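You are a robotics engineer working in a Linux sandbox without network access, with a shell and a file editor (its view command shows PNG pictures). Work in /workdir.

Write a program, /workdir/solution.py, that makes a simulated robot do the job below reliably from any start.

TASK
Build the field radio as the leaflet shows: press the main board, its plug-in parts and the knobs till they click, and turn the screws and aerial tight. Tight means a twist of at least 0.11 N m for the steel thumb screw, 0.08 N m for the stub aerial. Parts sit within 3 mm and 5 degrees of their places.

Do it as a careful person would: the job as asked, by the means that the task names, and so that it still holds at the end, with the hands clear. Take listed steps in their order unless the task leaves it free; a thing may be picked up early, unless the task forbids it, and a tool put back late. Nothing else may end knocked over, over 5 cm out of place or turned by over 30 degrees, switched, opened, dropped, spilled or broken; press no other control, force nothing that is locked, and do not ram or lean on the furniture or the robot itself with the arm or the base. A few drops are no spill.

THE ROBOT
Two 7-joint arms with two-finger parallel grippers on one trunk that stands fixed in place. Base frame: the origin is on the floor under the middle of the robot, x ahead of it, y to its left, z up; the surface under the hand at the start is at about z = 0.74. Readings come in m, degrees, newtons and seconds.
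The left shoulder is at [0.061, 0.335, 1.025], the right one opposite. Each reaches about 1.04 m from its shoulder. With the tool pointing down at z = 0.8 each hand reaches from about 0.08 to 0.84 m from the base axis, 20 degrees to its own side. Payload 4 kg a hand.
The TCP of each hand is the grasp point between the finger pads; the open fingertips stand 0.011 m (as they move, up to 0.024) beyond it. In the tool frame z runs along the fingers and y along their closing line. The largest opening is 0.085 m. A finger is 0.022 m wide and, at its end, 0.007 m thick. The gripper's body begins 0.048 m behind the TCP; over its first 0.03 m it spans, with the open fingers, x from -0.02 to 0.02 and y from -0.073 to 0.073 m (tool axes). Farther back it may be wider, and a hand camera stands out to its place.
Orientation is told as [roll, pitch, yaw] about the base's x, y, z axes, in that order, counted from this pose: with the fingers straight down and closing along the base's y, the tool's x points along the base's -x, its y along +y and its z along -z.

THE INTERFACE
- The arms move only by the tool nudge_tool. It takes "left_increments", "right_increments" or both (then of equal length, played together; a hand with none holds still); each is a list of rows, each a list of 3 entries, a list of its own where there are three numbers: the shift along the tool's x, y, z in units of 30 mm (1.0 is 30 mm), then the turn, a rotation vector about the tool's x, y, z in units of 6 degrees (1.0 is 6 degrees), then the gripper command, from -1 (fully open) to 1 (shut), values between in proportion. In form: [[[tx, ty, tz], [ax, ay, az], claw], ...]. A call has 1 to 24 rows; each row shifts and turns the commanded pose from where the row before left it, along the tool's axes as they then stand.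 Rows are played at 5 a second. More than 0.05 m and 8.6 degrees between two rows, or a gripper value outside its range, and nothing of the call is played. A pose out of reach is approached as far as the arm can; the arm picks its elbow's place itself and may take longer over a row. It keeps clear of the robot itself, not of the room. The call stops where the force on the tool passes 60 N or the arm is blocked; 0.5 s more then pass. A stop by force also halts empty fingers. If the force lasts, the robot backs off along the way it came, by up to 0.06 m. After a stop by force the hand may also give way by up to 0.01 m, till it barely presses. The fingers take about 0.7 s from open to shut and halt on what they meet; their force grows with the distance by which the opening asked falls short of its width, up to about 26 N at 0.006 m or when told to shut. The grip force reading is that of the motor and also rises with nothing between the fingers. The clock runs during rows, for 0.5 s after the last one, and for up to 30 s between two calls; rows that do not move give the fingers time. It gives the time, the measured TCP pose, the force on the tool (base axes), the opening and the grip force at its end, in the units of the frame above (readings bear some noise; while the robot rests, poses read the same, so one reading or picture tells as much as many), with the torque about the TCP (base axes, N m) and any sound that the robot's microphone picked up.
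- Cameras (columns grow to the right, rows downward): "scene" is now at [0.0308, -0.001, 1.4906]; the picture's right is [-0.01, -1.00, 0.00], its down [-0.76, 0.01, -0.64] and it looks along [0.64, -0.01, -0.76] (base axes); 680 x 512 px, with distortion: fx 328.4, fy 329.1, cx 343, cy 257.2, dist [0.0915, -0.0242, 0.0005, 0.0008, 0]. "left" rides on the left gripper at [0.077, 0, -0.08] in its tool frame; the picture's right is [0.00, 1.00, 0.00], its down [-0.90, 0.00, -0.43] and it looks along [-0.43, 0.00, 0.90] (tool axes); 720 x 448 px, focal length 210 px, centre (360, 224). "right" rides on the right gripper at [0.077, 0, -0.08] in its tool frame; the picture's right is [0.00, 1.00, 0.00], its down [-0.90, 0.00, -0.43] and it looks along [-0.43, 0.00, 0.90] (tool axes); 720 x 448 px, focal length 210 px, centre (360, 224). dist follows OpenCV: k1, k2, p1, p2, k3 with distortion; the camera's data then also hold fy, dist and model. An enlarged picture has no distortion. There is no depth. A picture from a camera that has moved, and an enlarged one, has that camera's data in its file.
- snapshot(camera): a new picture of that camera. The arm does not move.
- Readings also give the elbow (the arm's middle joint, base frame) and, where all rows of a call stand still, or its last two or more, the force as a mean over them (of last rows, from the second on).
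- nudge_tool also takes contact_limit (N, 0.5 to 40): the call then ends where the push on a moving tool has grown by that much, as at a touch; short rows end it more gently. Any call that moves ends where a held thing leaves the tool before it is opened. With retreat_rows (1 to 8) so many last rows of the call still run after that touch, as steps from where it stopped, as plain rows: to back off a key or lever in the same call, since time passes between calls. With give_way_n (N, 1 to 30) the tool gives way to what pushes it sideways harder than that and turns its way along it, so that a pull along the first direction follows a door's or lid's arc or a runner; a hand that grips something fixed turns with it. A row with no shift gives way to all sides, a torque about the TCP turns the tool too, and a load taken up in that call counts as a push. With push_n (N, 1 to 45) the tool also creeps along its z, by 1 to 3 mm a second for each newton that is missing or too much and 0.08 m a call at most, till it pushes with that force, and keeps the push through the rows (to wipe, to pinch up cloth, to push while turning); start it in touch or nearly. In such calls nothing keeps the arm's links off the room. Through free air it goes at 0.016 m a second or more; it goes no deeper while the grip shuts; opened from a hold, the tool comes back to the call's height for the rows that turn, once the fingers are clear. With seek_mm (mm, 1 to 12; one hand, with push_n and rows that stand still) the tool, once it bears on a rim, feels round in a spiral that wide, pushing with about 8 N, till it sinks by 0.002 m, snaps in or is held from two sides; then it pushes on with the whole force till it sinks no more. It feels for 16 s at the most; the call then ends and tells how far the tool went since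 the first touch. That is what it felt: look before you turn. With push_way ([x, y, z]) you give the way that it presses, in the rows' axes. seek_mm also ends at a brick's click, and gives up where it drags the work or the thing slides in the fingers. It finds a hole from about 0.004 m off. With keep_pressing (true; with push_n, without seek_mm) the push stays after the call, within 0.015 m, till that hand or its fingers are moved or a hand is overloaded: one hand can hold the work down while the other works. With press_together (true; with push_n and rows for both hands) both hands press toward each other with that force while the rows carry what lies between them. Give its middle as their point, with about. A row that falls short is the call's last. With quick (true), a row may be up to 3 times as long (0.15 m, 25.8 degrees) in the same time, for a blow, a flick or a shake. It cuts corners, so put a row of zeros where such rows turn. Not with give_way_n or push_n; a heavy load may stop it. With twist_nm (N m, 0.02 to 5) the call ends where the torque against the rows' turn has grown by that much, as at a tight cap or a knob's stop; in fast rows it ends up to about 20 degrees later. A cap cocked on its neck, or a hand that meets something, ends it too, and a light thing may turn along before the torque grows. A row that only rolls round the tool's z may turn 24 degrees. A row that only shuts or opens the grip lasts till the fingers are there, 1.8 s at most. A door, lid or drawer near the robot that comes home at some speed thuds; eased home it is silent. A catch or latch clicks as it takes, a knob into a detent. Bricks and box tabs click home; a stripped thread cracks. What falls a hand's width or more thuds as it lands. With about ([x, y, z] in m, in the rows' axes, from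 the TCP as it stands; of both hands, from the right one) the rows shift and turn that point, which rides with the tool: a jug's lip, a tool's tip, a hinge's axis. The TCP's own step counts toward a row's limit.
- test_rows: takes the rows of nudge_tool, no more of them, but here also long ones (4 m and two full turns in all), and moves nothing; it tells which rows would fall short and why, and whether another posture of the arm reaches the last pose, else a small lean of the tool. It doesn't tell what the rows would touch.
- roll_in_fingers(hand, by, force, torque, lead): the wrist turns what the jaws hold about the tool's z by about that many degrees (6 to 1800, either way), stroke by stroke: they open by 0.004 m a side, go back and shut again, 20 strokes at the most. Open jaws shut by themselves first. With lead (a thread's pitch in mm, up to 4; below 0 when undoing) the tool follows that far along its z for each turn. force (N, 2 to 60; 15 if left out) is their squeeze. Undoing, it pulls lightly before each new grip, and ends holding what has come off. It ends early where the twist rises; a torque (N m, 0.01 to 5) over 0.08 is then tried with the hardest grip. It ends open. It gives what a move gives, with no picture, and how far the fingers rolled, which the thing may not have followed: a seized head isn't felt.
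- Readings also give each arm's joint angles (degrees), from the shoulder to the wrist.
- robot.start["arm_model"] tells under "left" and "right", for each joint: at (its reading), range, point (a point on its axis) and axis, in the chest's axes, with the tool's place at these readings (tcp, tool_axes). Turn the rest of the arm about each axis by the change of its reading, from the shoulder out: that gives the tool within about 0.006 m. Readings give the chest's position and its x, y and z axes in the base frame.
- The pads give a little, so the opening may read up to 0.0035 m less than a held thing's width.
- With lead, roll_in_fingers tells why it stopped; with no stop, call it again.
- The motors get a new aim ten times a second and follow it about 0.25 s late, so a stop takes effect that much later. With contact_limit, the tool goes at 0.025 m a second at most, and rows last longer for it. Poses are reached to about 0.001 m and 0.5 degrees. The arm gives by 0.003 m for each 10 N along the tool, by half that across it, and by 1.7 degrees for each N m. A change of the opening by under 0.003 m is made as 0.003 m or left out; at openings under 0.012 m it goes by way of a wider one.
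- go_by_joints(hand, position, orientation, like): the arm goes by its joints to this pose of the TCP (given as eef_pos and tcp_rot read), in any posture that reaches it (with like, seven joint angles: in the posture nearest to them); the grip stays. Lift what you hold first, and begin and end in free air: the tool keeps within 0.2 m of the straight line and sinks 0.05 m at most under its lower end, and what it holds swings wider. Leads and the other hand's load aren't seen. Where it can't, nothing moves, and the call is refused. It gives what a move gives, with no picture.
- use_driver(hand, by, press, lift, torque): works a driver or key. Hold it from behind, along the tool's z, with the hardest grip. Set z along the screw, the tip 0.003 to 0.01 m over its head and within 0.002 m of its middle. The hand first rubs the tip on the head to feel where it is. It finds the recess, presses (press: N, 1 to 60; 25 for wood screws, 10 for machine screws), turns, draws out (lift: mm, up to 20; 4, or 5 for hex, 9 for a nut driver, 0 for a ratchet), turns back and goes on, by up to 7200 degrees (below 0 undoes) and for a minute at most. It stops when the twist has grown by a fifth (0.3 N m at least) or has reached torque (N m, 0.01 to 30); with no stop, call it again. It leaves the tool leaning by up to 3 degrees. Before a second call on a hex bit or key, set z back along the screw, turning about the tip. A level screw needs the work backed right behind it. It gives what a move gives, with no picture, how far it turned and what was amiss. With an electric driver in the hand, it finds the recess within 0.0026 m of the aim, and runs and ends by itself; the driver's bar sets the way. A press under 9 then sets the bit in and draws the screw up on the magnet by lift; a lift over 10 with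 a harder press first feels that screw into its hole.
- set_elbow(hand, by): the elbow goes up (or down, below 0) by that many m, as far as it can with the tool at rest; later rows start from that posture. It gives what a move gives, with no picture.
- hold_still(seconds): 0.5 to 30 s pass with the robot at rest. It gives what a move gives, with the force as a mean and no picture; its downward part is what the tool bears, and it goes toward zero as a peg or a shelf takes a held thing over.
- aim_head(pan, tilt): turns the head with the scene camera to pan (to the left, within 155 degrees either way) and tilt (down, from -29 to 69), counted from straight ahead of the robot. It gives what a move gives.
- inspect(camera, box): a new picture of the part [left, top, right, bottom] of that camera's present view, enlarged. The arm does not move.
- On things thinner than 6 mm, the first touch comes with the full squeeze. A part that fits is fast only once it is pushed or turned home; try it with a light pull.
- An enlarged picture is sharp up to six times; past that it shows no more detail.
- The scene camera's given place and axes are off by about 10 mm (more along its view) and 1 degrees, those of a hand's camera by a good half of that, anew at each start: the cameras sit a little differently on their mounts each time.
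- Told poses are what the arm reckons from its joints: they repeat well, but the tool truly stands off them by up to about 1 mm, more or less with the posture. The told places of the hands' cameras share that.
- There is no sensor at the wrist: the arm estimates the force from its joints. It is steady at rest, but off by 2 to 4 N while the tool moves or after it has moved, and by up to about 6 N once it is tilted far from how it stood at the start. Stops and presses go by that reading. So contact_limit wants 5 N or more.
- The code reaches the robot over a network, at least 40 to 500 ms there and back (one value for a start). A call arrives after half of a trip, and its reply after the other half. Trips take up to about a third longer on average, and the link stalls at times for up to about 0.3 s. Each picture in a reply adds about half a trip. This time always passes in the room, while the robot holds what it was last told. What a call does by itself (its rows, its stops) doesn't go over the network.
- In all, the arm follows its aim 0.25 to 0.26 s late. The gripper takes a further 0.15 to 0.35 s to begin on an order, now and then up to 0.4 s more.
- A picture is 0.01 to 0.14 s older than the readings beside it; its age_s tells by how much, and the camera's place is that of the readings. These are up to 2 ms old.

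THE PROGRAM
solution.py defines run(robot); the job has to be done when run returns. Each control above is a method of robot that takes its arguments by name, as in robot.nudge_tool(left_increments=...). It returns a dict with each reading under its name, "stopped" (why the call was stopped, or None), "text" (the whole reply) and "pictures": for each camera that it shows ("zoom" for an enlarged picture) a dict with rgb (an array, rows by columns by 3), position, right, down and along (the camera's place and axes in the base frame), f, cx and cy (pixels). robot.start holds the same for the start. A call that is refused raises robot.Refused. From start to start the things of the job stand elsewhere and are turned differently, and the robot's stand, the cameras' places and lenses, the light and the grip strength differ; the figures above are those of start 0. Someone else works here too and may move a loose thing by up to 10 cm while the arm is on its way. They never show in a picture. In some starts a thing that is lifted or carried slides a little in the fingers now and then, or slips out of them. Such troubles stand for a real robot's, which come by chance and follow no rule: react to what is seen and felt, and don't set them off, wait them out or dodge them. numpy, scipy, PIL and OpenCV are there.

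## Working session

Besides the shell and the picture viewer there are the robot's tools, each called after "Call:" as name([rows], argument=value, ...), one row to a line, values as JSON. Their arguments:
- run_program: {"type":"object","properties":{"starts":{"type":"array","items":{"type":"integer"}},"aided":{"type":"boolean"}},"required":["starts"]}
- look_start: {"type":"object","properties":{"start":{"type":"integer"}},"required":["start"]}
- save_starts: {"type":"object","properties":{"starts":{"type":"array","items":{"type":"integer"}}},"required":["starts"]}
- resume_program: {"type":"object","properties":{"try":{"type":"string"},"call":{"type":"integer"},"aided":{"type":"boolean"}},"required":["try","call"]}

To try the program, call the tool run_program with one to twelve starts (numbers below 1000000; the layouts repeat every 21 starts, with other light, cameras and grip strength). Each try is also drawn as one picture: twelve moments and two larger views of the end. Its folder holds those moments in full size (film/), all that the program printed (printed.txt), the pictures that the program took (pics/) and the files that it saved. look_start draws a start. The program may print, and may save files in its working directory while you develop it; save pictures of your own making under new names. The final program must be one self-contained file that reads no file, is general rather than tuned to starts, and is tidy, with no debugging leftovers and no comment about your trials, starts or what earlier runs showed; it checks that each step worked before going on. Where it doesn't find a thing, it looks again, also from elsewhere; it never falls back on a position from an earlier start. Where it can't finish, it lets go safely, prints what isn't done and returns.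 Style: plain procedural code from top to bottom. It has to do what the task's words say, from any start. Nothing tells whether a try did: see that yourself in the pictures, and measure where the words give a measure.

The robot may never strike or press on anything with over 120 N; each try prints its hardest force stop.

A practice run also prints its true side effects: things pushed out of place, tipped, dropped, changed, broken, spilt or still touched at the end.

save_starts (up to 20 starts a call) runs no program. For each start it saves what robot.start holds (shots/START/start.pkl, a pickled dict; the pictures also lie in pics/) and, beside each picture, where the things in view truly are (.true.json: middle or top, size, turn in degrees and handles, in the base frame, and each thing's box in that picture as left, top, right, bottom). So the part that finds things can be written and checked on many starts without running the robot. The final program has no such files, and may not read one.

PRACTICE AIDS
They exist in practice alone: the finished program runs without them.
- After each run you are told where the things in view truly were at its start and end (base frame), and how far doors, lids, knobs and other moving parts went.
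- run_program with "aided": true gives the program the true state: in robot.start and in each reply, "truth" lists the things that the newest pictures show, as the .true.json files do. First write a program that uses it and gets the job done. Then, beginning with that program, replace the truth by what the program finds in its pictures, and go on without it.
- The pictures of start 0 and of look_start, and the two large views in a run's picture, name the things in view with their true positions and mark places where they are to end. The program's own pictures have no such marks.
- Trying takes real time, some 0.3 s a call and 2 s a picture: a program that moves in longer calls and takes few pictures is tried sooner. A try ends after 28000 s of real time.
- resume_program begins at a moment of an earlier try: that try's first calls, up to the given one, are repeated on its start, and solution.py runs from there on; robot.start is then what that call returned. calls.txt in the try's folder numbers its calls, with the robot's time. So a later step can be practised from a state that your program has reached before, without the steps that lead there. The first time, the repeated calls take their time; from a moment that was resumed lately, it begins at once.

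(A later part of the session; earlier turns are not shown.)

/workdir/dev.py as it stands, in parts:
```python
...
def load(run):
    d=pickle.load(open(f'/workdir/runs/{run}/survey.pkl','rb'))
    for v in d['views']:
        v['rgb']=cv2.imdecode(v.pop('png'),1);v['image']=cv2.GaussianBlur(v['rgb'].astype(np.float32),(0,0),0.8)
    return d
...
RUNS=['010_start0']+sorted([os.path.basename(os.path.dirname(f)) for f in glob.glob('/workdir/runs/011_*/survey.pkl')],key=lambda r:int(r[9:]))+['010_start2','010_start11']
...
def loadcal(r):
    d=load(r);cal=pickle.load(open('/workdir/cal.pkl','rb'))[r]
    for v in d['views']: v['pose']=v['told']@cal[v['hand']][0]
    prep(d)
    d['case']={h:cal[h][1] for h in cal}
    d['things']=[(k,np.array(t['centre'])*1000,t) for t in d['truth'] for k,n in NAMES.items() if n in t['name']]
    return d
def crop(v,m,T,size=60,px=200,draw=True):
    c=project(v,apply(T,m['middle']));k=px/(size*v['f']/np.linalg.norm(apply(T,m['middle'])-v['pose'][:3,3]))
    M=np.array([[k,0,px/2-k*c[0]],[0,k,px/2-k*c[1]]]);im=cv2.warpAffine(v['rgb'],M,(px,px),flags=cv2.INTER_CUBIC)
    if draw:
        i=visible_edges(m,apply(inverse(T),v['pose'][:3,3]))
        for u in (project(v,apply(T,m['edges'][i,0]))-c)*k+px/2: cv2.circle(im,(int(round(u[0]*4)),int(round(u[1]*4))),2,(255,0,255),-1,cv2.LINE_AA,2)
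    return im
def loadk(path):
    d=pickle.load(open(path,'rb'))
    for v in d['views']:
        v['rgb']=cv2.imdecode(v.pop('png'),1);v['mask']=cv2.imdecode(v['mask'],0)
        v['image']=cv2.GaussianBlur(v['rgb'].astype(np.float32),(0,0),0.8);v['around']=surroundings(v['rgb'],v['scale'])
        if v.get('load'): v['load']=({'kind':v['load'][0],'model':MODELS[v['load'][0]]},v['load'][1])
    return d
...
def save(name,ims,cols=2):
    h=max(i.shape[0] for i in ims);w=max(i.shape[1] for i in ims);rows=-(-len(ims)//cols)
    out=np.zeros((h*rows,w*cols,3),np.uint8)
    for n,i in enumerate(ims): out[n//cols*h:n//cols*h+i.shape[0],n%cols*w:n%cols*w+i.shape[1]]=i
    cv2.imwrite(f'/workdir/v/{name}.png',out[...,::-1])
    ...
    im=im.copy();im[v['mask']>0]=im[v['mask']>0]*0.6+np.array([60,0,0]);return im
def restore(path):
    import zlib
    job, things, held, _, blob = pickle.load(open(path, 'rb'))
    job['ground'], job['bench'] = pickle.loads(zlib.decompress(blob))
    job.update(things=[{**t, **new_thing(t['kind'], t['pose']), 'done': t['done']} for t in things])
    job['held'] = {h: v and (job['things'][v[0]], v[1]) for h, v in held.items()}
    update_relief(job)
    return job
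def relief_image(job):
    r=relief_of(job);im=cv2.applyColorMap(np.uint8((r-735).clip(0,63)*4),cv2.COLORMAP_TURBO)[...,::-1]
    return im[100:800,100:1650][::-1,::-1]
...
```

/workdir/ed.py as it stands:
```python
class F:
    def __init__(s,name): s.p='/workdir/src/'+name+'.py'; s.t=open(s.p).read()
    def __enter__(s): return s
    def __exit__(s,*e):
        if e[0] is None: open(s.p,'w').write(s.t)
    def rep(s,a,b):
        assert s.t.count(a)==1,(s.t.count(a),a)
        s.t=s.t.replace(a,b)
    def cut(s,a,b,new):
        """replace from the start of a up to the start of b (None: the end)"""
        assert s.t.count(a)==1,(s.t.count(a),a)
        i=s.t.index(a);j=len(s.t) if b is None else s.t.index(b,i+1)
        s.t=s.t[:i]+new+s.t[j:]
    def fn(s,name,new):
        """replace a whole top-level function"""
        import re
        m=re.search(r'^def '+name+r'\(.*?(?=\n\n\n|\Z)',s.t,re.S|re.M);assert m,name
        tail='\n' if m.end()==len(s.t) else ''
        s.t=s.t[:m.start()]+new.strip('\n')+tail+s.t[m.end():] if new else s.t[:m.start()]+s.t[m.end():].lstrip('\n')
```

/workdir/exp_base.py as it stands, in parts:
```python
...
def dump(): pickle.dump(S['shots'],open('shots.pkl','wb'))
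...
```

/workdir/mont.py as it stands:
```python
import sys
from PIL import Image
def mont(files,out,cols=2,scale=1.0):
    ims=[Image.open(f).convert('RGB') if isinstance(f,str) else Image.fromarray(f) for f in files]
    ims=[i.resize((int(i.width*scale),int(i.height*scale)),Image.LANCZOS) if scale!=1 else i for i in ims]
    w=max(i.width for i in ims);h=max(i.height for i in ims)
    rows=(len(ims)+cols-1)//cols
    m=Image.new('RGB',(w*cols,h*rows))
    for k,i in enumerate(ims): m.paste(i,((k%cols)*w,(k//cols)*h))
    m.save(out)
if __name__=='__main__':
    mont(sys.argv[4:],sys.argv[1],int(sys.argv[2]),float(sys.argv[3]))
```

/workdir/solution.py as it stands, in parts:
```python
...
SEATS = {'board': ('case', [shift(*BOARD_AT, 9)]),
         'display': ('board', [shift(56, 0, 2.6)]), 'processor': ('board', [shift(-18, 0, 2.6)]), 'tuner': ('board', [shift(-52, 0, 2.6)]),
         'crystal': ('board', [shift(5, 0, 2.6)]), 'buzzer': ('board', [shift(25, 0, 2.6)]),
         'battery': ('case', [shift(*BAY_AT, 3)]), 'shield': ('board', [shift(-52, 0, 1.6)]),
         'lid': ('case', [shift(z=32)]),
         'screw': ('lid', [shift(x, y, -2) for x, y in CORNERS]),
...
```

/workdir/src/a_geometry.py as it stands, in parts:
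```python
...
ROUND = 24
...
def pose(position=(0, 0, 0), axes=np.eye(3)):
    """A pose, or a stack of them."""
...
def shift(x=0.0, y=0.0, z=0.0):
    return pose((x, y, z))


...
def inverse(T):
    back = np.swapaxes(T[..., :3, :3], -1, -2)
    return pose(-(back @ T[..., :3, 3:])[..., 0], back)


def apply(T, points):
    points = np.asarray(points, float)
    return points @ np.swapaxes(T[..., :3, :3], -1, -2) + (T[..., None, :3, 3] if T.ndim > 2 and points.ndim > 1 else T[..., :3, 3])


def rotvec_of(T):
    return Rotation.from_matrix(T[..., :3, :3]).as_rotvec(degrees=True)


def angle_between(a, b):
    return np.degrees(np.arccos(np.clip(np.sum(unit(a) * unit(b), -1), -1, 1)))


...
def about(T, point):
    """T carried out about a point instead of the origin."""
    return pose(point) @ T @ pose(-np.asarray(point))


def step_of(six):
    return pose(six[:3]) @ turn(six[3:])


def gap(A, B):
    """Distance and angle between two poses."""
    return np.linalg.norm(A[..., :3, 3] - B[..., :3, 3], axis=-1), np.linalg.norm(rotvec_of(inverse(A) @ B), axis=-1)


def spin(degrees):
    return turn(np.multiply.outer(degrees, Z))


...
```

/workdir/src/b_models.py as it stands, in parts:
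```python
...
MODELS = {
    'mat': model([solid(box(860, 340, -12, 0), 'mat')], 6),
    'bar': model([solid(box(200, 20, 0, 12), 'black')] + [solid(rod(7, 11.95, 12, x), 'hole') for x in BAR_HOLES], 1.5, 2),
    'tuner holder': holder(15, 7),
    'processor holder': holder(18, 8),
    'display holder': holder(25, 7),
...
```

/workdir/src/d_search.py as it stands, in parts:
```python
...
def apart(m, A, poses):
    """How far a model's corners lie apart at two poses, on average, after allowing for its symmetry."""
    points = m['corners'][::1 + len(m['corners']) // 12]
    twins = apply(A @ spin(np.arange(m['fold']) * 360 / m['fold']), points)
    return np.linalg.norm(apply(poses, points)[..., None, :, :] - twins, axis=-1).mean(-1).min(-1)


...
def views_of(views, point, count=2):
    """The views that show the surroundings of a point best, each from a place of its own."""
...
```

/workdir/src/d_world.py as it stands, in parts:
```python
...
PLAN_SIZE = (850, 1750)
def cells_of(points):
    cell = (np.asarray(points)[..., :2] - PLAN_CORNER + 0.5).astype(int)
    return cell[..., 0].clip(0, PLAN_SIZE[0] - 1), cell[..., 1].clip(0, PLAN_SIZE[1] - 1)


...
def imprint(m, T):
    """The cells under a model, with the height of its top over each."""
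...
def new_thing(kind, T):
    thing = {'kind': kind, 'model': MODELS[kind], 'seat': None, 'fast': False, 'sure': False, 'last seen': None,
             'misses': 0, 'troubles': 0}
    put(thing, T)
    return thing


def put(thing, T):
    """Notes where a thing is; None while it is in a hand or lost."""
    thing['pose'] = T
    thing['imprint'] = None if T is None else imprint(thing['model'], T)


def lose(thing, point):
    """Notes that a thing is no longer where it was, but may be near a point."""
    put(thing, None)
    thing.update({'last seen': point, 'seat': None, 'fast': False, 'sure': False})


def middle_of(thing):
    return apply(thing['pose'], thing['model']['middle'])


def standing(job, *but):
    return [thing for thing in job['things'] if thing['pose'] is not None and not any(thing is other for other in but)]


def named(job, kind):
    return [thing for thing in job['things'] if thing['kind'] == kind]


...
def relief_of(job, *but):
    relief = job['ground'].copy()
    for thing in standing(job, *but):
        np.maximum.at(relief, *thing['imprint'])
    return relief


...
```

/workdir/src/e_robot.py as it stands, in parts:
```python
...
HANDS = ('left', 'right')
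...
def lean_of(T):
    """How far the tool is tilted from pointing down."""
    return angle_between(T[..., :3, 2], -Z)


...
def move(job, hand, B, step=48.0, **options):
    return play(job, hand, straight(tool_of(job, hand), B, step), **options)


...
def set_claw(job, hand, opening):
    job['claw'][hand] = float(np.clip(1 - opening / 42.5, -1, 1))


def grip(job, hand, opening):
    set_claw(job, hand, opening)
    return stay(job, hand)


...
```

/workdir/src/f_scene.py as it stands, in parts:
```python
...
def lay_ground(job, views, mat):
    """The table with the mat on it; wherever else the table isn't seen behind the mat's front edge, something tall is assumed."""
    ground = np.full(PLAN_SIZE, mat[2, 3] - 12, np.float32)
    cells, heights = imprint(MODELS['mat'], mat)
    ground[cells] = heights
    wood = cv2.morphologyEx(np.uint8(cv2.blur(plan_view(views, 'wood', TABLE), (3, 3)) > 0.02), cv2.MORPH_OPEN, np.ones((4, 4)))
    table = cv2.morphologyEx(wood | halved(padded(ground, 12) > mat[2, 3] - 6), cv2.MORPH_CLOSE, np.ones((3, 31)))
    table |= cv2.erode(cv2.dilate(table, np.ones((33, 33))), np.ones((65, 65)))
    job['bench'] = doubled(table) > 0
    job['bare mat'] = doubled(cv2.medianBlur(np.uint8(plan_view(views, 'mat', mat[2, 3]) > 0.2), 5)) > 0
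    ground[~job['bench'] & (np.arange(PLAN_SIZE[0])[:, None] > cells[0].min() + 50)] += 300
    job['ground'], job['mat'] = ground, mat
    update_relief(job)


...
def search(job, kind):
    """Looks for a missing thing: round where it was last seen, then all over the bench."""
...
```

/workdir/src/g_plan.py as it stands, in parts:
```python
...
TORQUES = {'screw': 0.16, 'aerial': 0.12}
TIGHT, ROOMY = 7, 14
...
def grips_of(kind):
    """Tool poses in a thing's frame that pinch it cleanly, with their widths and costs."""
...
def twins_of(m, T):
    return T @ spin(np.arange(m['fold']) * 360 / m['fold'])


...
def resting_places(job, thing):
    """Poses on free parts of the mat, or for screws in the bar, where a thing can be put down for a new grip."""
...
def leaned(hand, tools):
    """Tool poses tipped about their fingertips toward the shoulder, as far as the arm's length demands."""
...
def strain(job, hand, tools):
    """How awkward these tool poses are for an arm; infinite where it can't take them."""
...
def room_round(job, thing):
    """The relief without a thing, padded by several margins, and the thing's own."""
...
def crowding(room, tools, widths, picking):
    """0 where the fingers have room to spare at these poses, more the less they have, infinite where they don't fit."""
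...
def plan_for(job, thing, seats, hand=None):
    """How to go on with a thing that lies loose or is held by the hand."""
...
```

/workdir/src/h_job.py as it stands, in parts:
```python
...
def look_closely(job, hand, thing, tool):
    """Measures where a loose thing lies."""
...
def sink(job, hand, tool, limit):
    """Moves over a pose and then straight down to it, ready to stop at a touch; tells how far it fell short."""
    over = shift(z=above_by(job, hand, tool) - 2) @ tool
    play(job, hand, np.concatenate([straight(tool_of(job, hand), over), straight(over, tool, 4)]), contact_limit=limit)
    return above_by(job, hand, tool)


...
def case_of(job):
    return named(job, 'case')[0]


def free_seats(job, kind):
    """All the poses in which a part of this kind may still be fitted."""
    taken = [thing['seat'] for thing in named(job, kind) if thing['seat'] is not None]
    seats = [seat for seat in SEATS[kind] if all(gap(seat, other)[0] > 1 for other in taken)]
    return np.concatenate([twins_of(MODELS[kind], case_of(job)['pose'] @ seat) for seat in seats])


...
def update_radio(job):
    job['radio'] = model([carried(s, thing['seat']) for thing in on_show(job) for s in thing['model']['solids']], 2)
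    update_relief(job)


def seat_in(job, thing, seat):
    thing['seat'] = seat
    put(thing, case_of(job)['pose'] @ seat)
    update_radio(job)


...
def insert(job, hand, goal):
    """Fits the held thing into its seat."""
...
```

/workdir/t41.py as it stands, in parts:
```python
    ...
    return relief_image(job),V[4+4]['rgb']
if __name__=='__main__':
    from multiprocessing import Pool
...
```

```bash
cd /workdir && cat > /tmp/e.py <<'EOF'
import sys; sys.path.insert(0,'/workdir')
from ed import F
with F('h_job') as f:
    f.rep("""    job['held'][hand] = thing, inverse(plan['grip'] @ inverse(plan['tool']) @ thing['taken at'] @ shift(y=apply(inverse(thing['taken at']), plan['tool'][:3, 3])[1]))
""","""    off = about(inverse(thing['taken at']) @ plan['start'] @ plan['grip'], -20 * Z)
    job['held'][hand] = thing, about(step_of(np.r_[off[:3, 3], rotvec_of(off)] * (1, 0, 1, 0, 1, 0)), 20 * Z) @ inverse(plan['grip'])
""")
    f.rep("""        sink(job, hand, shift(z=-1) @ place @ inverse(job['held'][hand][1]), 6) if False else None #dev
""","")
    f.rep("""    hand = 'left' if middle_of(named(job, 'lid')[0])[1] > 0 else 'right'
""","""    hand = 'left' if middle[1] > 0 else 'right'
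""")
    f.rep("""        grip(job, hand, width + TIGHT)
        move(""","""        set_claw(job, hand, width + ROOMY)
        move(""")
    f.rep("""        look_closely(job, hand, thing, plan['tool'])
        if kind""","""        look_closely(job, hand, thing, plan['tool'])
        if (seat := seat_under(job, thing, seats)) is not None:
            return seat_in(job, thing, seat)
        if kind""")
    f.rep("""def unseat(job, thing):""",'''def seat_under(job, thing, seats):
    """That one of the seats, in the case's frame, in which a thing stands already; or None."""
    seat = seats[apart({**thing['model'], 'fold': 1}, thing['pose'], seats).argmin()]
    x, y, z = apply(inverse(seat), thing['pose'][:3, 3])
    if np.hypot(x, y) < 2 and z < (7.5 if thing['kind'] in TORQUES else 2) and gap(seat, thing['pose'])[1] < 12:
        return inverse(case_of(job)['pose']) @ seat


def unseat(job, thing):''')
    f.rep("""    point = middle_of(thing)
    lose(thing, point)
""","""    lose(thing, middle_of(thing))
""")
with F('g_plan') as f:
    f.rep("'tool': tool, 'grip': grips[g], 'width': widths[g], 'goal': stations[end], 'seated': is_seat[end],\n            'spare'","'tool': tool, 'grip': grips[g], 'width': widths[g],\n            'start': stations[start], 'goal': stations[end], 'seated': is_seat[end],\n            'spare'")
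EOF
python /tmp/e.py
cat > devhooks.py <<'EOF'


# DEV HOOKS
import pickle, os, time, zlib, traceback
np.set_printoptions(precision=2, suppress=True, linewidth=250)
DEV = {'calls': 0, 'n': 0, 'time': 0, 'truth': [], 'cpu': time.process_time(), 'wall': time.time()}
START = int(os.getcwd().split('start')[-1].split('_')[0]) if 'start' in os.getcwd() else -1
def log(*a):
    with open('log.txt', 'a') as f: print(f"[{DEV['calls']} {DEV['time']:.0f}s w{time.time() - DEV['wall']:.0f}]", *a, file=f)
def six_of(D, at):
    return np.r_[apply(D, at) - at, rotvec_of(D)].round(1)
def keep(tag, views, **data):
    DEV['n'] += 1
    os.makedirs('k', exist_ok=True)
    vs = [{**{a: b for a, b in v.items() if a not in ('image', 'rgb', 'colours', 'around', 'mask', 'load', 'screens')}, 'png': cv2.imencode('.jpg', v['rgb'], [cv2.IMWRITE_JPEG_QUALITY, 98, cv2.IMWRITE_JPEG_SAMPLING_FACTOR, cv2.IMWRITE_JPEG_SAMPLING_FACTOR_444])[1],
           'mask': cv2.imencode('.png', v['mask'])[1], 'load': v['load'] and (v['load'][0]['kind'], v['load'][1])} for v in views]
    pickle.dump(dict(views=vs, truth=DEV['truth'], **data), open(f"k/{DEV['calls']:04d}_{tag}_{data.get('kind', '')}.pkl", 'wb'))
def trace(job, name, arguments, reply):
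    DEV['calls'] += 1
    DEV['time'] = reply.get('time', DEV['time'])
    if reply.get('pictures') and 'truth' in reply: DEV['truth'] = reply['truth']
    options = {k: v for k, v in arguments.items() if not k.endswith('increments') and k != 'push_way'}
    with open('texts.txt', 'a') as f: print(DEV['calls'], name, options, reply['text'], file=f)
    if name in ('inspect', 'snapshot'): return
    if name == 'test_rows':
        if 'every row' not in reply['text']: log('test_rows', reply['text'][:300].replace('\n', ' '))
        return
    extra = [l for l in reply['text'].split('\n') if not re.match(r'(time|left_|right_|chest|head pan|truth|left joints|right joints)', l)]
    if (options and list(options) != ['contact_limit']) or (reply['stopped'] and 'as much as was asked' not in reply['text']) or 'heard' in reply['text']:
        hand = arguments.get('hand') or ('left' if 'left_increments' in arguments else 'right')
        log(' ', name, options, hand, (1000 * np.array(reply[hand + '_eef_pos'])).round(1), 'F', np.array(reply[hand + '_contact_force']), 'w', round(1000 * reply[hand + '_gripper_width'], 1), '|', ' '.join(extra)[:400])
def versus(kind, T):
    m = MODELS[kind]; c = apply(T, m['middle'] - (0, 0, 2 * (kind == 'lid')))
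    ts = [t for t in DEV['truth'] if kind in t['name'] and 'centre' in t]
    if not ts: return ''
    t = min(ts, key=lambda t: np.linalg.norm(1000 * np.array(t['centre']) - c))
    yaw = np.degrees(np.arctan2(T[1, 0], T[0, 0])); period = 360 / m['fold']
    dyaw = '' if m['fold'] == ROUND or t.get('tilt', 0) > 45 else f" yaw {(yaw - t['yaw'] + period / 2) % period - period / 2:.0f}"
    return f"<err {(c - 1000 * np.array(t['centre'])).round(1)}{dyaw} tilt {angle_between(T[:3, 2], Z):.0f}/{t.get('tilt')}>"
def state_of(job):
    things = [{k: v for k, v in t.items() if k not in ('model', 'imprint')} for t in job['things']]
    held = {h: v and ([t is v[0] for t in job['things']].index(True), v[1]) for h, v in job['held'].items()}
    big = ('ground', 'bench', 'bare mat')
    state = {k: v for k, v in job.items() if k not in ('robot', 'things', 'padded relief', 'held', 'dbg', 'radio', 'at work') + big}
    state['now'] = {k: v for k, v in job['now'].items() if k not in ('pictures', 'text')}
    return state, things, held, DEV['calls'], zlib.compress(pickle.dumps({k: job[k] for k in big}), 1)
def checkpoint(job, tag=''):
    os.makedirs('ck', exist_ok=True)
    pickle.dump(state_of(job), open(f"ck/{DEV['calls']:04d}.pkl", 'wb'))
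    log('==', tag, 'cpu', round(time.process_time() - DEV['cpu']))
def revive(state):
    job, things, held, DEV['calls'], blob = state
    job.update(pickle.loads(zlib.decompress(blob)))
    job.update(things=[{**new_thing(t['kind'], t['pose']), **t} for t in things])
    job['held'] = {h: v and (job['things'][v[0]], v[1]) for h, v in held.items()}
    job['at work'] = None
    update_radio(job)
    return job
def restore(robot, path):
    job = revive(pickle.load(open(path, 'rb')))
    job['robot'] = robot
    return job
EOF
python - <<'EOF'
import re
s=open('/workdir/dev.py').read()
a=s.index('def restore(path):');b=s.index('def relief_image')
s=s[:a]+'''DEV={'truth':[]}
_h=open('/workdir/devhooks.py').read()
import zlib
for _n in ('versus','state_of','revive'): exec(re.search(r'^def '+_n+r'\\(.*?(?=^def )',_h,re.S|re.M).group(0))
def checkpoint(*a): pass
def restore(path): return revive(pickle.load(open(path,'rb')))
'''+s[b:]
s=s.replace("    d=pickle.load(open(path,'rb'))\n    for v in d['views']:\n        v['rgb']=cv2.imdecode(v.pop('png'),1);v['mask']","    d=pickle.load(open(path,'rb'));DEV['truth']=d['truth'] if isinstance(d['truth'],list) else list(d['truth'].values())\n    for v in d['views']:\n        v['rgb']=cv2.imdecode(v.pop('png'),1);v['mask']")
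open('/workdir/dev.py','w').write(s)
EOF
cat > t23.py <<'EOF'
from dev import *
import time,sys,dev
res=pickle.load(open('loc.pkl','rb'))
dev.log=lambda *a: LOG.append(a)
for r in [RUNS[int(i)] for i in sys.argv[1:]] or RUNS:
    things=res[r][2]
    job={'things':[new_thing(k,T) for k,T in things],'held':dict.fromkeys(HANDS),'beyond':{h:[] for h in HANDS}}
    case=named(job,'case')[0];C=case['pose'];mat=shift(*(C@shift(0,-20,0))[:3,3])@spin(-90);job['mat']=mat;case['seat']=pose()
    g=np.full(PLAN_SIZE,mat[2,3]-12,np.float32);c,h=imprint(MODELS['mat'],mat);g[c]=h;job['ground']=g;job['bare mat']=relief_of(job)==g
    out=[]
    for kind in SEATS:
        for th in named(job,kind):
            S=free_seats(job,kind);LOG=[];t0=time.time()
            try:
                p=plan_for(job,th,S);rt=LOG[-1][3]
                out.append(f"{kind}:{p['cost']:.1f}"+''.join(f"{'/' if i%2==0 else '>'}{x[0][0] if i%2==0 else ''}{x[2]}" for i,x in enumerate(rt))+f"({time.time()-t0:.0f}s)")
                i=np.argmin(np.linalg.norm(S[:,:3,3]-rt[-1][1],axis=1))
            except Trouble as e: out.append(f"{kind}:FAIL({time.time()-t0:.0f}s)@{middle_of(th).round()}");i=0
            th['seat']=inverse(C)@S[i];put(th,S[i])
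    print(r,' '.join(out),flush=True)
EOF
export OMP_NUM_THREADS=1 OPENBLAS_NUM_THREADS=1; (timeout 550 python t23.py 0 1 2 3 4 5 6 > /tmp/a.txt 2>&1 &) ; timeout 550 python t23.py 7 8 9 10 11 12 13 14 > /tmp/b.txt 2>&1; sleep 5; cat /tmp/a.txt /tmp/b.txt
```

```text
010_start0 board:0.9/l0>0(0s) processor:2.1/r10>10(0s) tuner:6.6/r1>0/l0>0(3s) display:1.0/r13>0(0s) crystal:10.8/l28>60/l5>5(13s) buzzer:FAIL(24s)@[ 884. -241.  748.] battery:0.6/r2>0(0s) shield:7.3/l11>10(0s) lid:0.9/l10>10(0s) screw:8.9/l40>50/r1>0(1s) screw:12.8/r0>0/l40>51/l1>0(1s) screw:12.4/r56>40/l6>5(1s) screw:15.3/r6>0/l40>50/r5>5(1s) knob:0.2/r1>0(1s) knob:0.5/r10>10(0s) knob:6.1/l59>30(0s) aerial:0.6/r0>0(0s)
011_start1 board:0.9/l0>0(0s) processor:4.4/r19>20(0s) tuner:1.3/l2>0(0s) display:3.3/r20>20(0s) crystal:11.4/l9>0/r60>30(10s) buzzer:1.7/l15>10(0s) battery:2.7/l21>20(0s) shield:0.9/l26>0(0s) lid:0.9/l10>10(0s) screw:9.8/r51>40/r1>0(3s) screw:13.1/r17>0/l40>50/l1>0(1s) screw:11.4/r39>50/l5>5(1s) knob:0.1/r1>0(0s) knob:0.1/r1>0(1s) knob:0.1/l1>0(0s) aerial:0.6/r0>0(0s)
011_start3 board:0.6/l0>0(0s) processor:1.6/l4>5(0s) tuner:5.3/l6>5(0s) display:0.4/l1>0(0s) crystal:FAIL(5s)@[509.  64. 771.] buzzer:0.3/l1>0(0s) battery:0.6/l2>0(0s) shield:0.4/l1>0(0s) lid:0.8/l5>5(0s) screw:8.5/l37>50/r1>0(1s) screw:10.0/r31>59/l1>0(2s) screw:11.5/r54>51/l1>0(2s) screw:19.0/r15>20/l40>50/l11>10(2s) knob:0.3/r6>5(1s) knob:0.2/l2>0(1s) knob:0.2/l2>0(1s) aerial:4.6/r10>10(0s)
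011_start4 board:0.6/l0>0(0s) processor:FAIL(2s)@[ 869. -279.  750.] tuner:5.0/l21>20(0s) display:1.6/r6>5(0s) crystal:11.5/l4>0/r60>30(14s) buzzer:FAIL(32s)@[ 604. -417.  749.] battery:1.4/r23>5(0s) shield:0.1/l0>0(0s) lid:0.7/l0>0(0s) screw:8.8/r40>50/l1>0(1s) screw:15.7/r21>0/l40>50/r1>0(4s) screw:14.2/r12>10/l40>50/l1>0(2s) screw:11.9/l21>50/r10>10(2s) knob:0.2/r1>0(1s) knob:0.2/l2>0(1s) knob:1.4/r21>20(0s) aerial:2.3/r5>5(0s)
011_start5 board:0.6/l0>0(0s) processor:3.1/l11>10(0s) tuner:5.4/l5>5(0s) display:3.3/r21>20(0s) crystal:16.4/l45>10/l0>0(7s) buzzer:7.5/l21>20(0s) battery:0.6/l6>0(0s) shield:6.0/r40>40(0s) lid:1.1/l5>5(0s) screw:10.5/r42>50/r1>0(4s) screw:9.1/l39>50/l1>0(2s) screw:9.8/r30>60/l1>0(2s) screw:14.2/r51>50/l10>10(1s) knob:0.3/r4>5(1s) knob:0.5/r10>10(0s) knob:0.3/l2>0(0s) aerial:4.6/r10>10(0s)
011_start6 board:0.7/l0>0(0s) processor:1.3/l5>0(0s) tuner:8.0/l6>5(3s) display:5.9/r25>0/l0>0(3s) crystal:14.3/r6>0/r50>40/l5>5(22s) buzzer:7.9/l22>20(0s) battery:0.6/l8>0(0s) shield:3.4/l39>30(0s) lid:1.2/l10>10(0s) screw:14.4/l15>0/r40>50/l1>0(3s) screw:10.0/l29>59/l1>0(2s) screw:10.8/l46>51/l1>0(4s) screw:18.6/r20>20/l40>49/l4>5(4s) knob:0.1/l1>0(0s) knob:0.1/l1>0(0s) knob:0.2/l1>0(1s) aerial:4.4/r1>0/l0>0(1s)
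011_start7 board:0.6/l0>0(0s) processor:2.5/r7>20(0s) tuner:2.8/l10>5(0s) display:1.7/r5>5(0s) crystal:FAIL(7s)@[522.   9. 754.] buzzer:2.1/r19>20(0s) battery:0.9/r3>5(0s) shield:2.1/l20>20(0s) lid:0.7/l0>0(0s) screw:9.4/r51>40/r0>0(3s) screw:9.4/r41>50/l0>0(2s) screw:19.8/r15>10/l40>50/l0>0(3s) screw:13.2/l45>40/r10>10(3s) knob:0.1/r1>0(0s) knob:0.5/r11>10(1s) knob:6.3/l48>40(0s) aerial:2.3/r5>5(0s)
011_start8 board:0.6/l0>0(0s) processor:4.7/r32>10(0s) tuner:1.5/l1>0(0s) display:2.0/r11>10(0s) crystal:15.7/l25>20/r40>50/l0>0(21s) buzzer:2.8/r24>20(0s) battery:1.0/l4>5(0s) shield:4.5/r42>30(0s) lid:0.7/l0>0(0s) screw:9.1/r47>39/l1>0(3s) screw:10.0/r37>59/l1>0(6s) screw:11.0/r41>51/l1>0(3s) screw:14.0/l53>40/r10>10(2s) knob:0.2/r1>0(1s) knob:0.2/l1>0(1s) knob:0.2/l1>0(1s) aerial:2.3/r5>5(0s)
011_start9 board:0.9/l0>0(0s) processor:2.1/r10>10(0s) tuner:5.1/r21>20(0s) display:0.8/r1>0(0s) crystal:13.8/r28>30/r60>30(8s) buzzer:1.1/r10>10(0s) battery:2.7/l19>20(0s) shield:3.1/r23>20(0s) lid:1.0/l10>10(0s) screw:10.4/r49>40/r0>0(3s) screw:13.3/r7>0/l40>50/l0>0(2s) screw:11.0/l48>40/l5>5(1s) screw:15.4/r6>10/l40>50/r5>5(1s) knob:0.2/r1>0(1s) knob:0.2/r2>0(1s) knob:0.1/l1>0(0s) aerial:0.6/r0>0(0s)
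011_start10 board:0.7/l0>0(0s) processor:2.0/l6>10(0s) tuner:2.0/l4>0(0s) display:1.0/l15>0(0s) crystal:12.1/l1>10/l60>30(8s) buzzer:0.6/l0>0(0s) battery:0.6/l1>0(0s) shield:5.2/l32>40(0s) lid:1.7/l10>10(0s) screw:11.5/l32>60/l0>0(3s) screw:10.4/r50>40/l0>0(1s) screw:10.4/r39>50/l0>0(4s) screw:15.3/r12>10/l40>50/l5>5(3s) knob:0.2/l2>0(1s) knob:6.1/r4>5/l0>0(4s) knob:0.2/l1>0(1s) aerial:6.0/l5>5(0s)
011_start12 board:0.6/l0>0(0s) processor:6.8/r19>20/l0>0(2s) tuner:6.5/r29>30(0s) display:1.6/r5>5(0s) crystal:12.3/r3>0/r60>30(10s) buzzer:2.1/l20>20(0s) battery:0.9/l5>5(0s) shield:0.7/l5>5(0s) lid:0.7/l0>0(0s) screw:9.3/r48>39/r1>0(4s) screw:9.9/r30>60/l1>0(2s) screw:13.1/r5>0/l40>50/l1>0(2s) screw:17.4/r6>10/l40>50/r10>10(2s) knob:0.2/r1>0(1s) knob:1.4/l20>20(0s) knob:5.6/l41>40(0s) aerial:2.3/r5>5(0s)
011_start13 board:0.6/l1>0(0s) processor:2.5/r8>10(0s) tuner:7.7/l7>10/l0>0(3s) display:9.3/l1>0(3s) crystal:12.2/r54>40/l0>0(15s) buzzer:0.5/l0>0(0s) battery:0.9/l4>5(0s) shield:3.0/r27>30(0s) lid:0.7/l0>0(0s) screw:15.2/r21>0/l40>50/r0>0(4s) screw:11.6/l28>60/l0>0(3s) screw:13.2/r7>0/l40>50/l0>0(1s) screw:FAIL(4s)@[ 815. -248.  762.] knob:0.1/r1>0(1s) knob:0.1/l1>0(0s) knob:0.1/r3>5(0s) aerial:2.3/r5>5(0s)
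011_start14 board:0.6/l0>0(0s) processor:8.0/r18>20/l0>0(2s) tuner:1.5/l5>5(0s) display:11.1/r28>10/l0>0(3s) crystal:12.0/r2>0/r60>30(11s) buzzer:4.5/l25>20(0s) battery:0.7/l6>5(0s) shield:4.3/r1>0/l0>0(2s) lid:0.9/l5>5(0s) screw:13.0/r6>0/l40>50/r1>0(4s) screw:10.1/l41>50/l1>0(3s) screw:9.6/l29>60/l1>0(2s) screw:15.6/l59>40/l10>10(3s) knob:0.3/r4>5(1s) knob:0.2/l4>0(1s) knob:0.8/r11>10(0s) aerial:4.6/r10>10(0s)
010_start2 board:0.6/l0>0(0s) processor:5.5/r5>0/l0>0(2s) tuner:21.1/r31>36/l14>33/l47>20(5s) display:3.4/r20>20(0s) crystal:14.6/r8>0/r40>50/l0>0(26s) buzzer:2.0/l13>10(0s) battery:0.6/l5>5(0s) shield:0.9/l11>10(0s) lid:1.0/l5>5(0s) screw:10.5/l31>60/r1>0(3s) screw:9.6/r51>39/l1>0(2s) screw:10.3/l41>50/l1>0(2s) screw:21.5/r35>30/l40>50/l10>10(3s) knob:0.1/l3>0(0s) knob:0.1/l1>0(0s) knob:10.4/l12>0/r50>40(4s) aerial:4.6/r10>10(0s)
010_start11 board:0.7/l1>0(0s) processor:6.0/r15>0/l0>0(2s) tuner:5.1/l5>5(0s) display:3.6/l20>20(0s) crystal:16.7/r9>40/r50>40/l0>0(10s) buzzer:0.3/l2>0(0s) battery:9.0/r42>50/l0>0(4s) shield:0.2/l1>0(0s) lid:1.6/l10>10(0s) screw:8.6/l36>50/l1>0(1s) screw:12.8/r3>0/r40>49/l1>0(3s) screw:19.6/r24>0/l40>50/l1>0(4s) screw:17.4/l20>0/r40>49/l6>5(4s) knob:0.2/l2>0(0s) knob:0.2/l2>0(1s) knob:6.8/l48>40(0s) aerial:5.9/l5>5(0s)
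```

```bash
cd /workdir && cat > t44.py <<'EOF'
from dev import *
import sys,dev,time
res=pickle.load(open('loc.pkl','rb'))
def setup(r,kind,near):
    things=res[r][2]
    job={'things':[new_thing(k,T) for k,T in things],'held':dict.fromkeys(HANDS),'beyond':{h:[] for h in HANDS}}
    case=named(job,'case')[0];C=case['pose'];mat=shift(*(C@shift(0,-20,0))[:3,3])@spin(-90);job['mat']=mat;case['seat']=pose()
    g=np.full(PLAN_SIZE,mat[2,3]-12,np.float32);c,h=imprint(MODELS['mat'],mat);g[c]=h;job['ground']=g;job['bare mat']=relief_of(job)==g
    th=min(named(job,kind),key=lambda t:np.linalg.norm(middle_of(t)[:2]-near))
    for k in SEATS:
        for o in named(job,k):
            if o is not th: S=free_seats(job,k);o['seat']=inverse(C)@S[0];put(o,S[0])
        if k==kind: break
    return job,th
if __name__=='__main__':
  for r,kind,near in [('010_start0','buzzer',(884,-241)),('011_start4','processor',(869,-279)),('011_start4','buzzer',(604,-417)),('011_start7','crystal',(522,9)),('011_start13','screw',(815,-248))]:
    job,th=setup(r,kind,near);room=room_round(job,th);grips,widths,costs=grips_of(kind)
    print(r,kind,middle_of(th).round(),'tilt',angle_between(th['pose'][:3,2],Z).round(),'low',apply(th['pose'],th['model']['corners'])[:,2].min().round(1),'mat',job['mat'][2,3].round(1),[ (o['kind'],(middle_of(o)-middle_of(th)).round().tolist()) for o in standing(job,th) if np.linalg.norm(middle_of(o)-middle_of(th))<90])
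    S=twins_of(th['model'],th['pose'])
    for h in HANDS:
        t=(S[:,None]@grips).reshape(-1,4,4);w=np.tile(widths,len(S));gi=np.tile(np.arange(len(grips)),len(S));ok=lean_of(t)<61;t,w,gi=t[ok],w[ok],gi[ok]
        l=leaned(h,t);a=angle_between(l[:,:3,2],t[:,:3,2]);ok=(a<20)&np.isfinite(strain(job,h,l))
        if ok.any():
            c=crowding(room,l[ok],w[ok],True);f=np.isfinite(c)
            print(' ',h,'reach',ok.sum(),'fits',f.sum(),'grip tilts',np.unique(angle_between(grips[gi[ok][f],:3,2],-Z).round()),np.unique(c[f]))
    rests=resting_places(job,th);print('  rests',len(rests),np.unique(rests[:,:2,3].round(-1),axis=0)[::6].tolist())
EOF
export OMP_NUM_THREADS=1 OPENBLAS_NUM_THREADS=1; python t44.py
```

```text
010_start0 buzzer [ 884. -241.  748.] tilt 179.0 low 739.4 mat 751.5 []
  right reach 2454 fits 180 grip tilts [130. 140. 150. 160. 170. 180.] [0. 1. 5.]
  rests 336 [[560.0, -30.0], [580.0, -20.0], [600.0, 200.0], [610.0, 200.0], [650.0, -280.0], [670.0, -160.0], [750.0, -400.0]]
011_start4 processor [ 869. -279.  750.] tilt 21.0 low 740.2 mat 752.1 [('display holder', [-74.0, 9.0, 8.0]), ('screw', [-23.0, -54.0, 12.0])]
  right reach 416 fits 0 grip tilts [] []
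  rests 576 [[560.0, 20.0], [570.0, 30.0], [580.0, 30.0], [590.0, 260.0], [600.0, -60.0], [610.0, 450.0], [630.0, -320.0]]
011_start4 buzzer [ 604. -417.  749.] tilt 179.0 low 739.8 mat 752.1 []
  left reach 696 fits 32 grip tilts [130. 140. 150. 160.] [0. 1. 5.]
  right reach 3440 fits 964 grip tilts [120. 130. 140. 150. 160. 170. 180.] [0. 1. 5.]
  rests 384 [[560.0, 190.0], [570.0, 210.0], [590.0, -70.0], [590.0, 450.0], [600.0, 260.0], [610.0, -340.0], [610.0, 430.0], [620.0, -270.0], [630.0, -260.0]]
011_start7 crystal [522.   9. 754.] tilt 86.0 low 746.6 mat 751.1 [('screw', [-15.0, -14.0, -1.0])]
  left reach 1160 fits 0 grip tilts [] []
  right reach 1160 fits 0 grip tilts [] []
  rests 768 [[560.0, 190.0], [570.0, 200.0], [590.0, 260.0], [600.0, 430.0], [610.0, -300.0], [620.0, -340.0], [630.0, -340.0], [680.0, -120.0]]
011_start13 screw [ 815. -248.  762.] tilt 90.0 low 751.9 mat 752.1 [('display holder', [-21.0, -23.0, -4.0]), ('processor holder', [-21.0, 63.0, -3.0])]
  left reach 776 fits 0 grip tilts [] []
  right reach 2838 fits 0 grip tilts [] []
  rests 288 [[550.0, 0.0], [570.0, -300.0], [570.0, 90.0], [580.0, 100.0], [590.0, 440.0], [600.0, 440.0], [610.0, 240.0], [610.0, 460.0], [630.0, -290.0], [640.0, -290.0], [700.0, -100.0]]
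```

```bash
cd /workdir && cat > t45.py <<'EOF'
from t44 import *
ims=[]
for r,kind,near in [('011_start4','processor',(869,-279)),('011_start13','screw',(815,-248))]:
    job,th=setup(r,kind,near);d=loadcal(r)
    for v in views_of([v for v in d['views'] if v['tag'] not in('pads','start')],middle_of(th),2):
        ims.append(crop(v,th['model'],th['pose'],110,400))
    rel=relief_of(job);c=cells_of(middle_of(th));im=rel[c[0]-55:c[0]+55,c[1]-55:c[1]+55][::-1,::-1]
    ims.append(cv2.resize(cv2.applyColorMap(np.uint8((im-735).clip(0,40)*6),cv2.COLORMAP_TURBO)[...,::-1],(400,400),interpolation=0))
    print(th['pose'].round(2))
save('a',ims,3)
job,th=setup('011_start4','buzzer',(604,-417));room=room_round(job,th);grips,widths,costs=grips_of('buzzer');rests=resting_places(job,th)
for way in (X,-X,Z,-Z):
    R=rests[rests[:,2,:3]@way>0.9][:24]
    t=(R[:,None]@grips).reshape(-1,4,4);w=np.tile(widths,len(R));gi=np.tile(np.arange(len(grips)),len(R));ok=lean_of(t)<61;t,w,gi=t[ok],w[ok],gi[ok]
    for h in HANDS:
        ok=np.isfinite(strain(job,h,t));c=crowding(room,t[ok],w[ok],False);f=np.isfinite(c)
        print(way,h,ok.sum(),f.sum(),np.unique(angle_between(grips[gi[ok][f],:3,2],-Z).round()))
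EOF
export OMP_NUM_THREADS=1 OPENBLAS_NUM_THREADS=1; python t45.py
```

```text
[[  -0.93   -0.32    0.19  866.97]
 [   0.37   -0.88    0.3  -281.79]
 [   0.07    0.35    0.93  742.25]
 [   0.      0.      0.      1.  ]]
[[  -0.16   -0.98   -0.13  816.43]
 [   0.02    0.12   -0.99 -236.08]
 [   0.99   -0.16    0.    761.91]
 [   0.      0.      0.      1.  ]]
[1. 0. 0.] left 2899 375 [ 40.  50.  60.  70. 110. 120. 130. 140.]
[1. 0. 0.] right 10882 2614 [ 30.  40.  50.  60.  70.  80.  90. 100. 110. 120. 130. 140. 150.]
[-1. -0. -0.] left 2899 375 [ 40.  50.  60.  70. 110. 120. 130. 140.]
[-1. -0. -0.] right 10882 2614 [ 30.  40.  50.  60.  70.  80.  90. 100. 110. 120. 130. 140. 150.]
[0. 0. 1.] left 3426 2694 [20. 30. 40. 50.]
[0. 0. 1.] right 25584 17352 [ 0.  5. 10. 20. 30. 40. 50. 60.]
[-0. -0. -1.] left 2244 444 [130. 140. 150. 160.]
[-0. -0. -1.] right 20616 5178 [120. 130. 140. 150. 160. 170. 180.]
```

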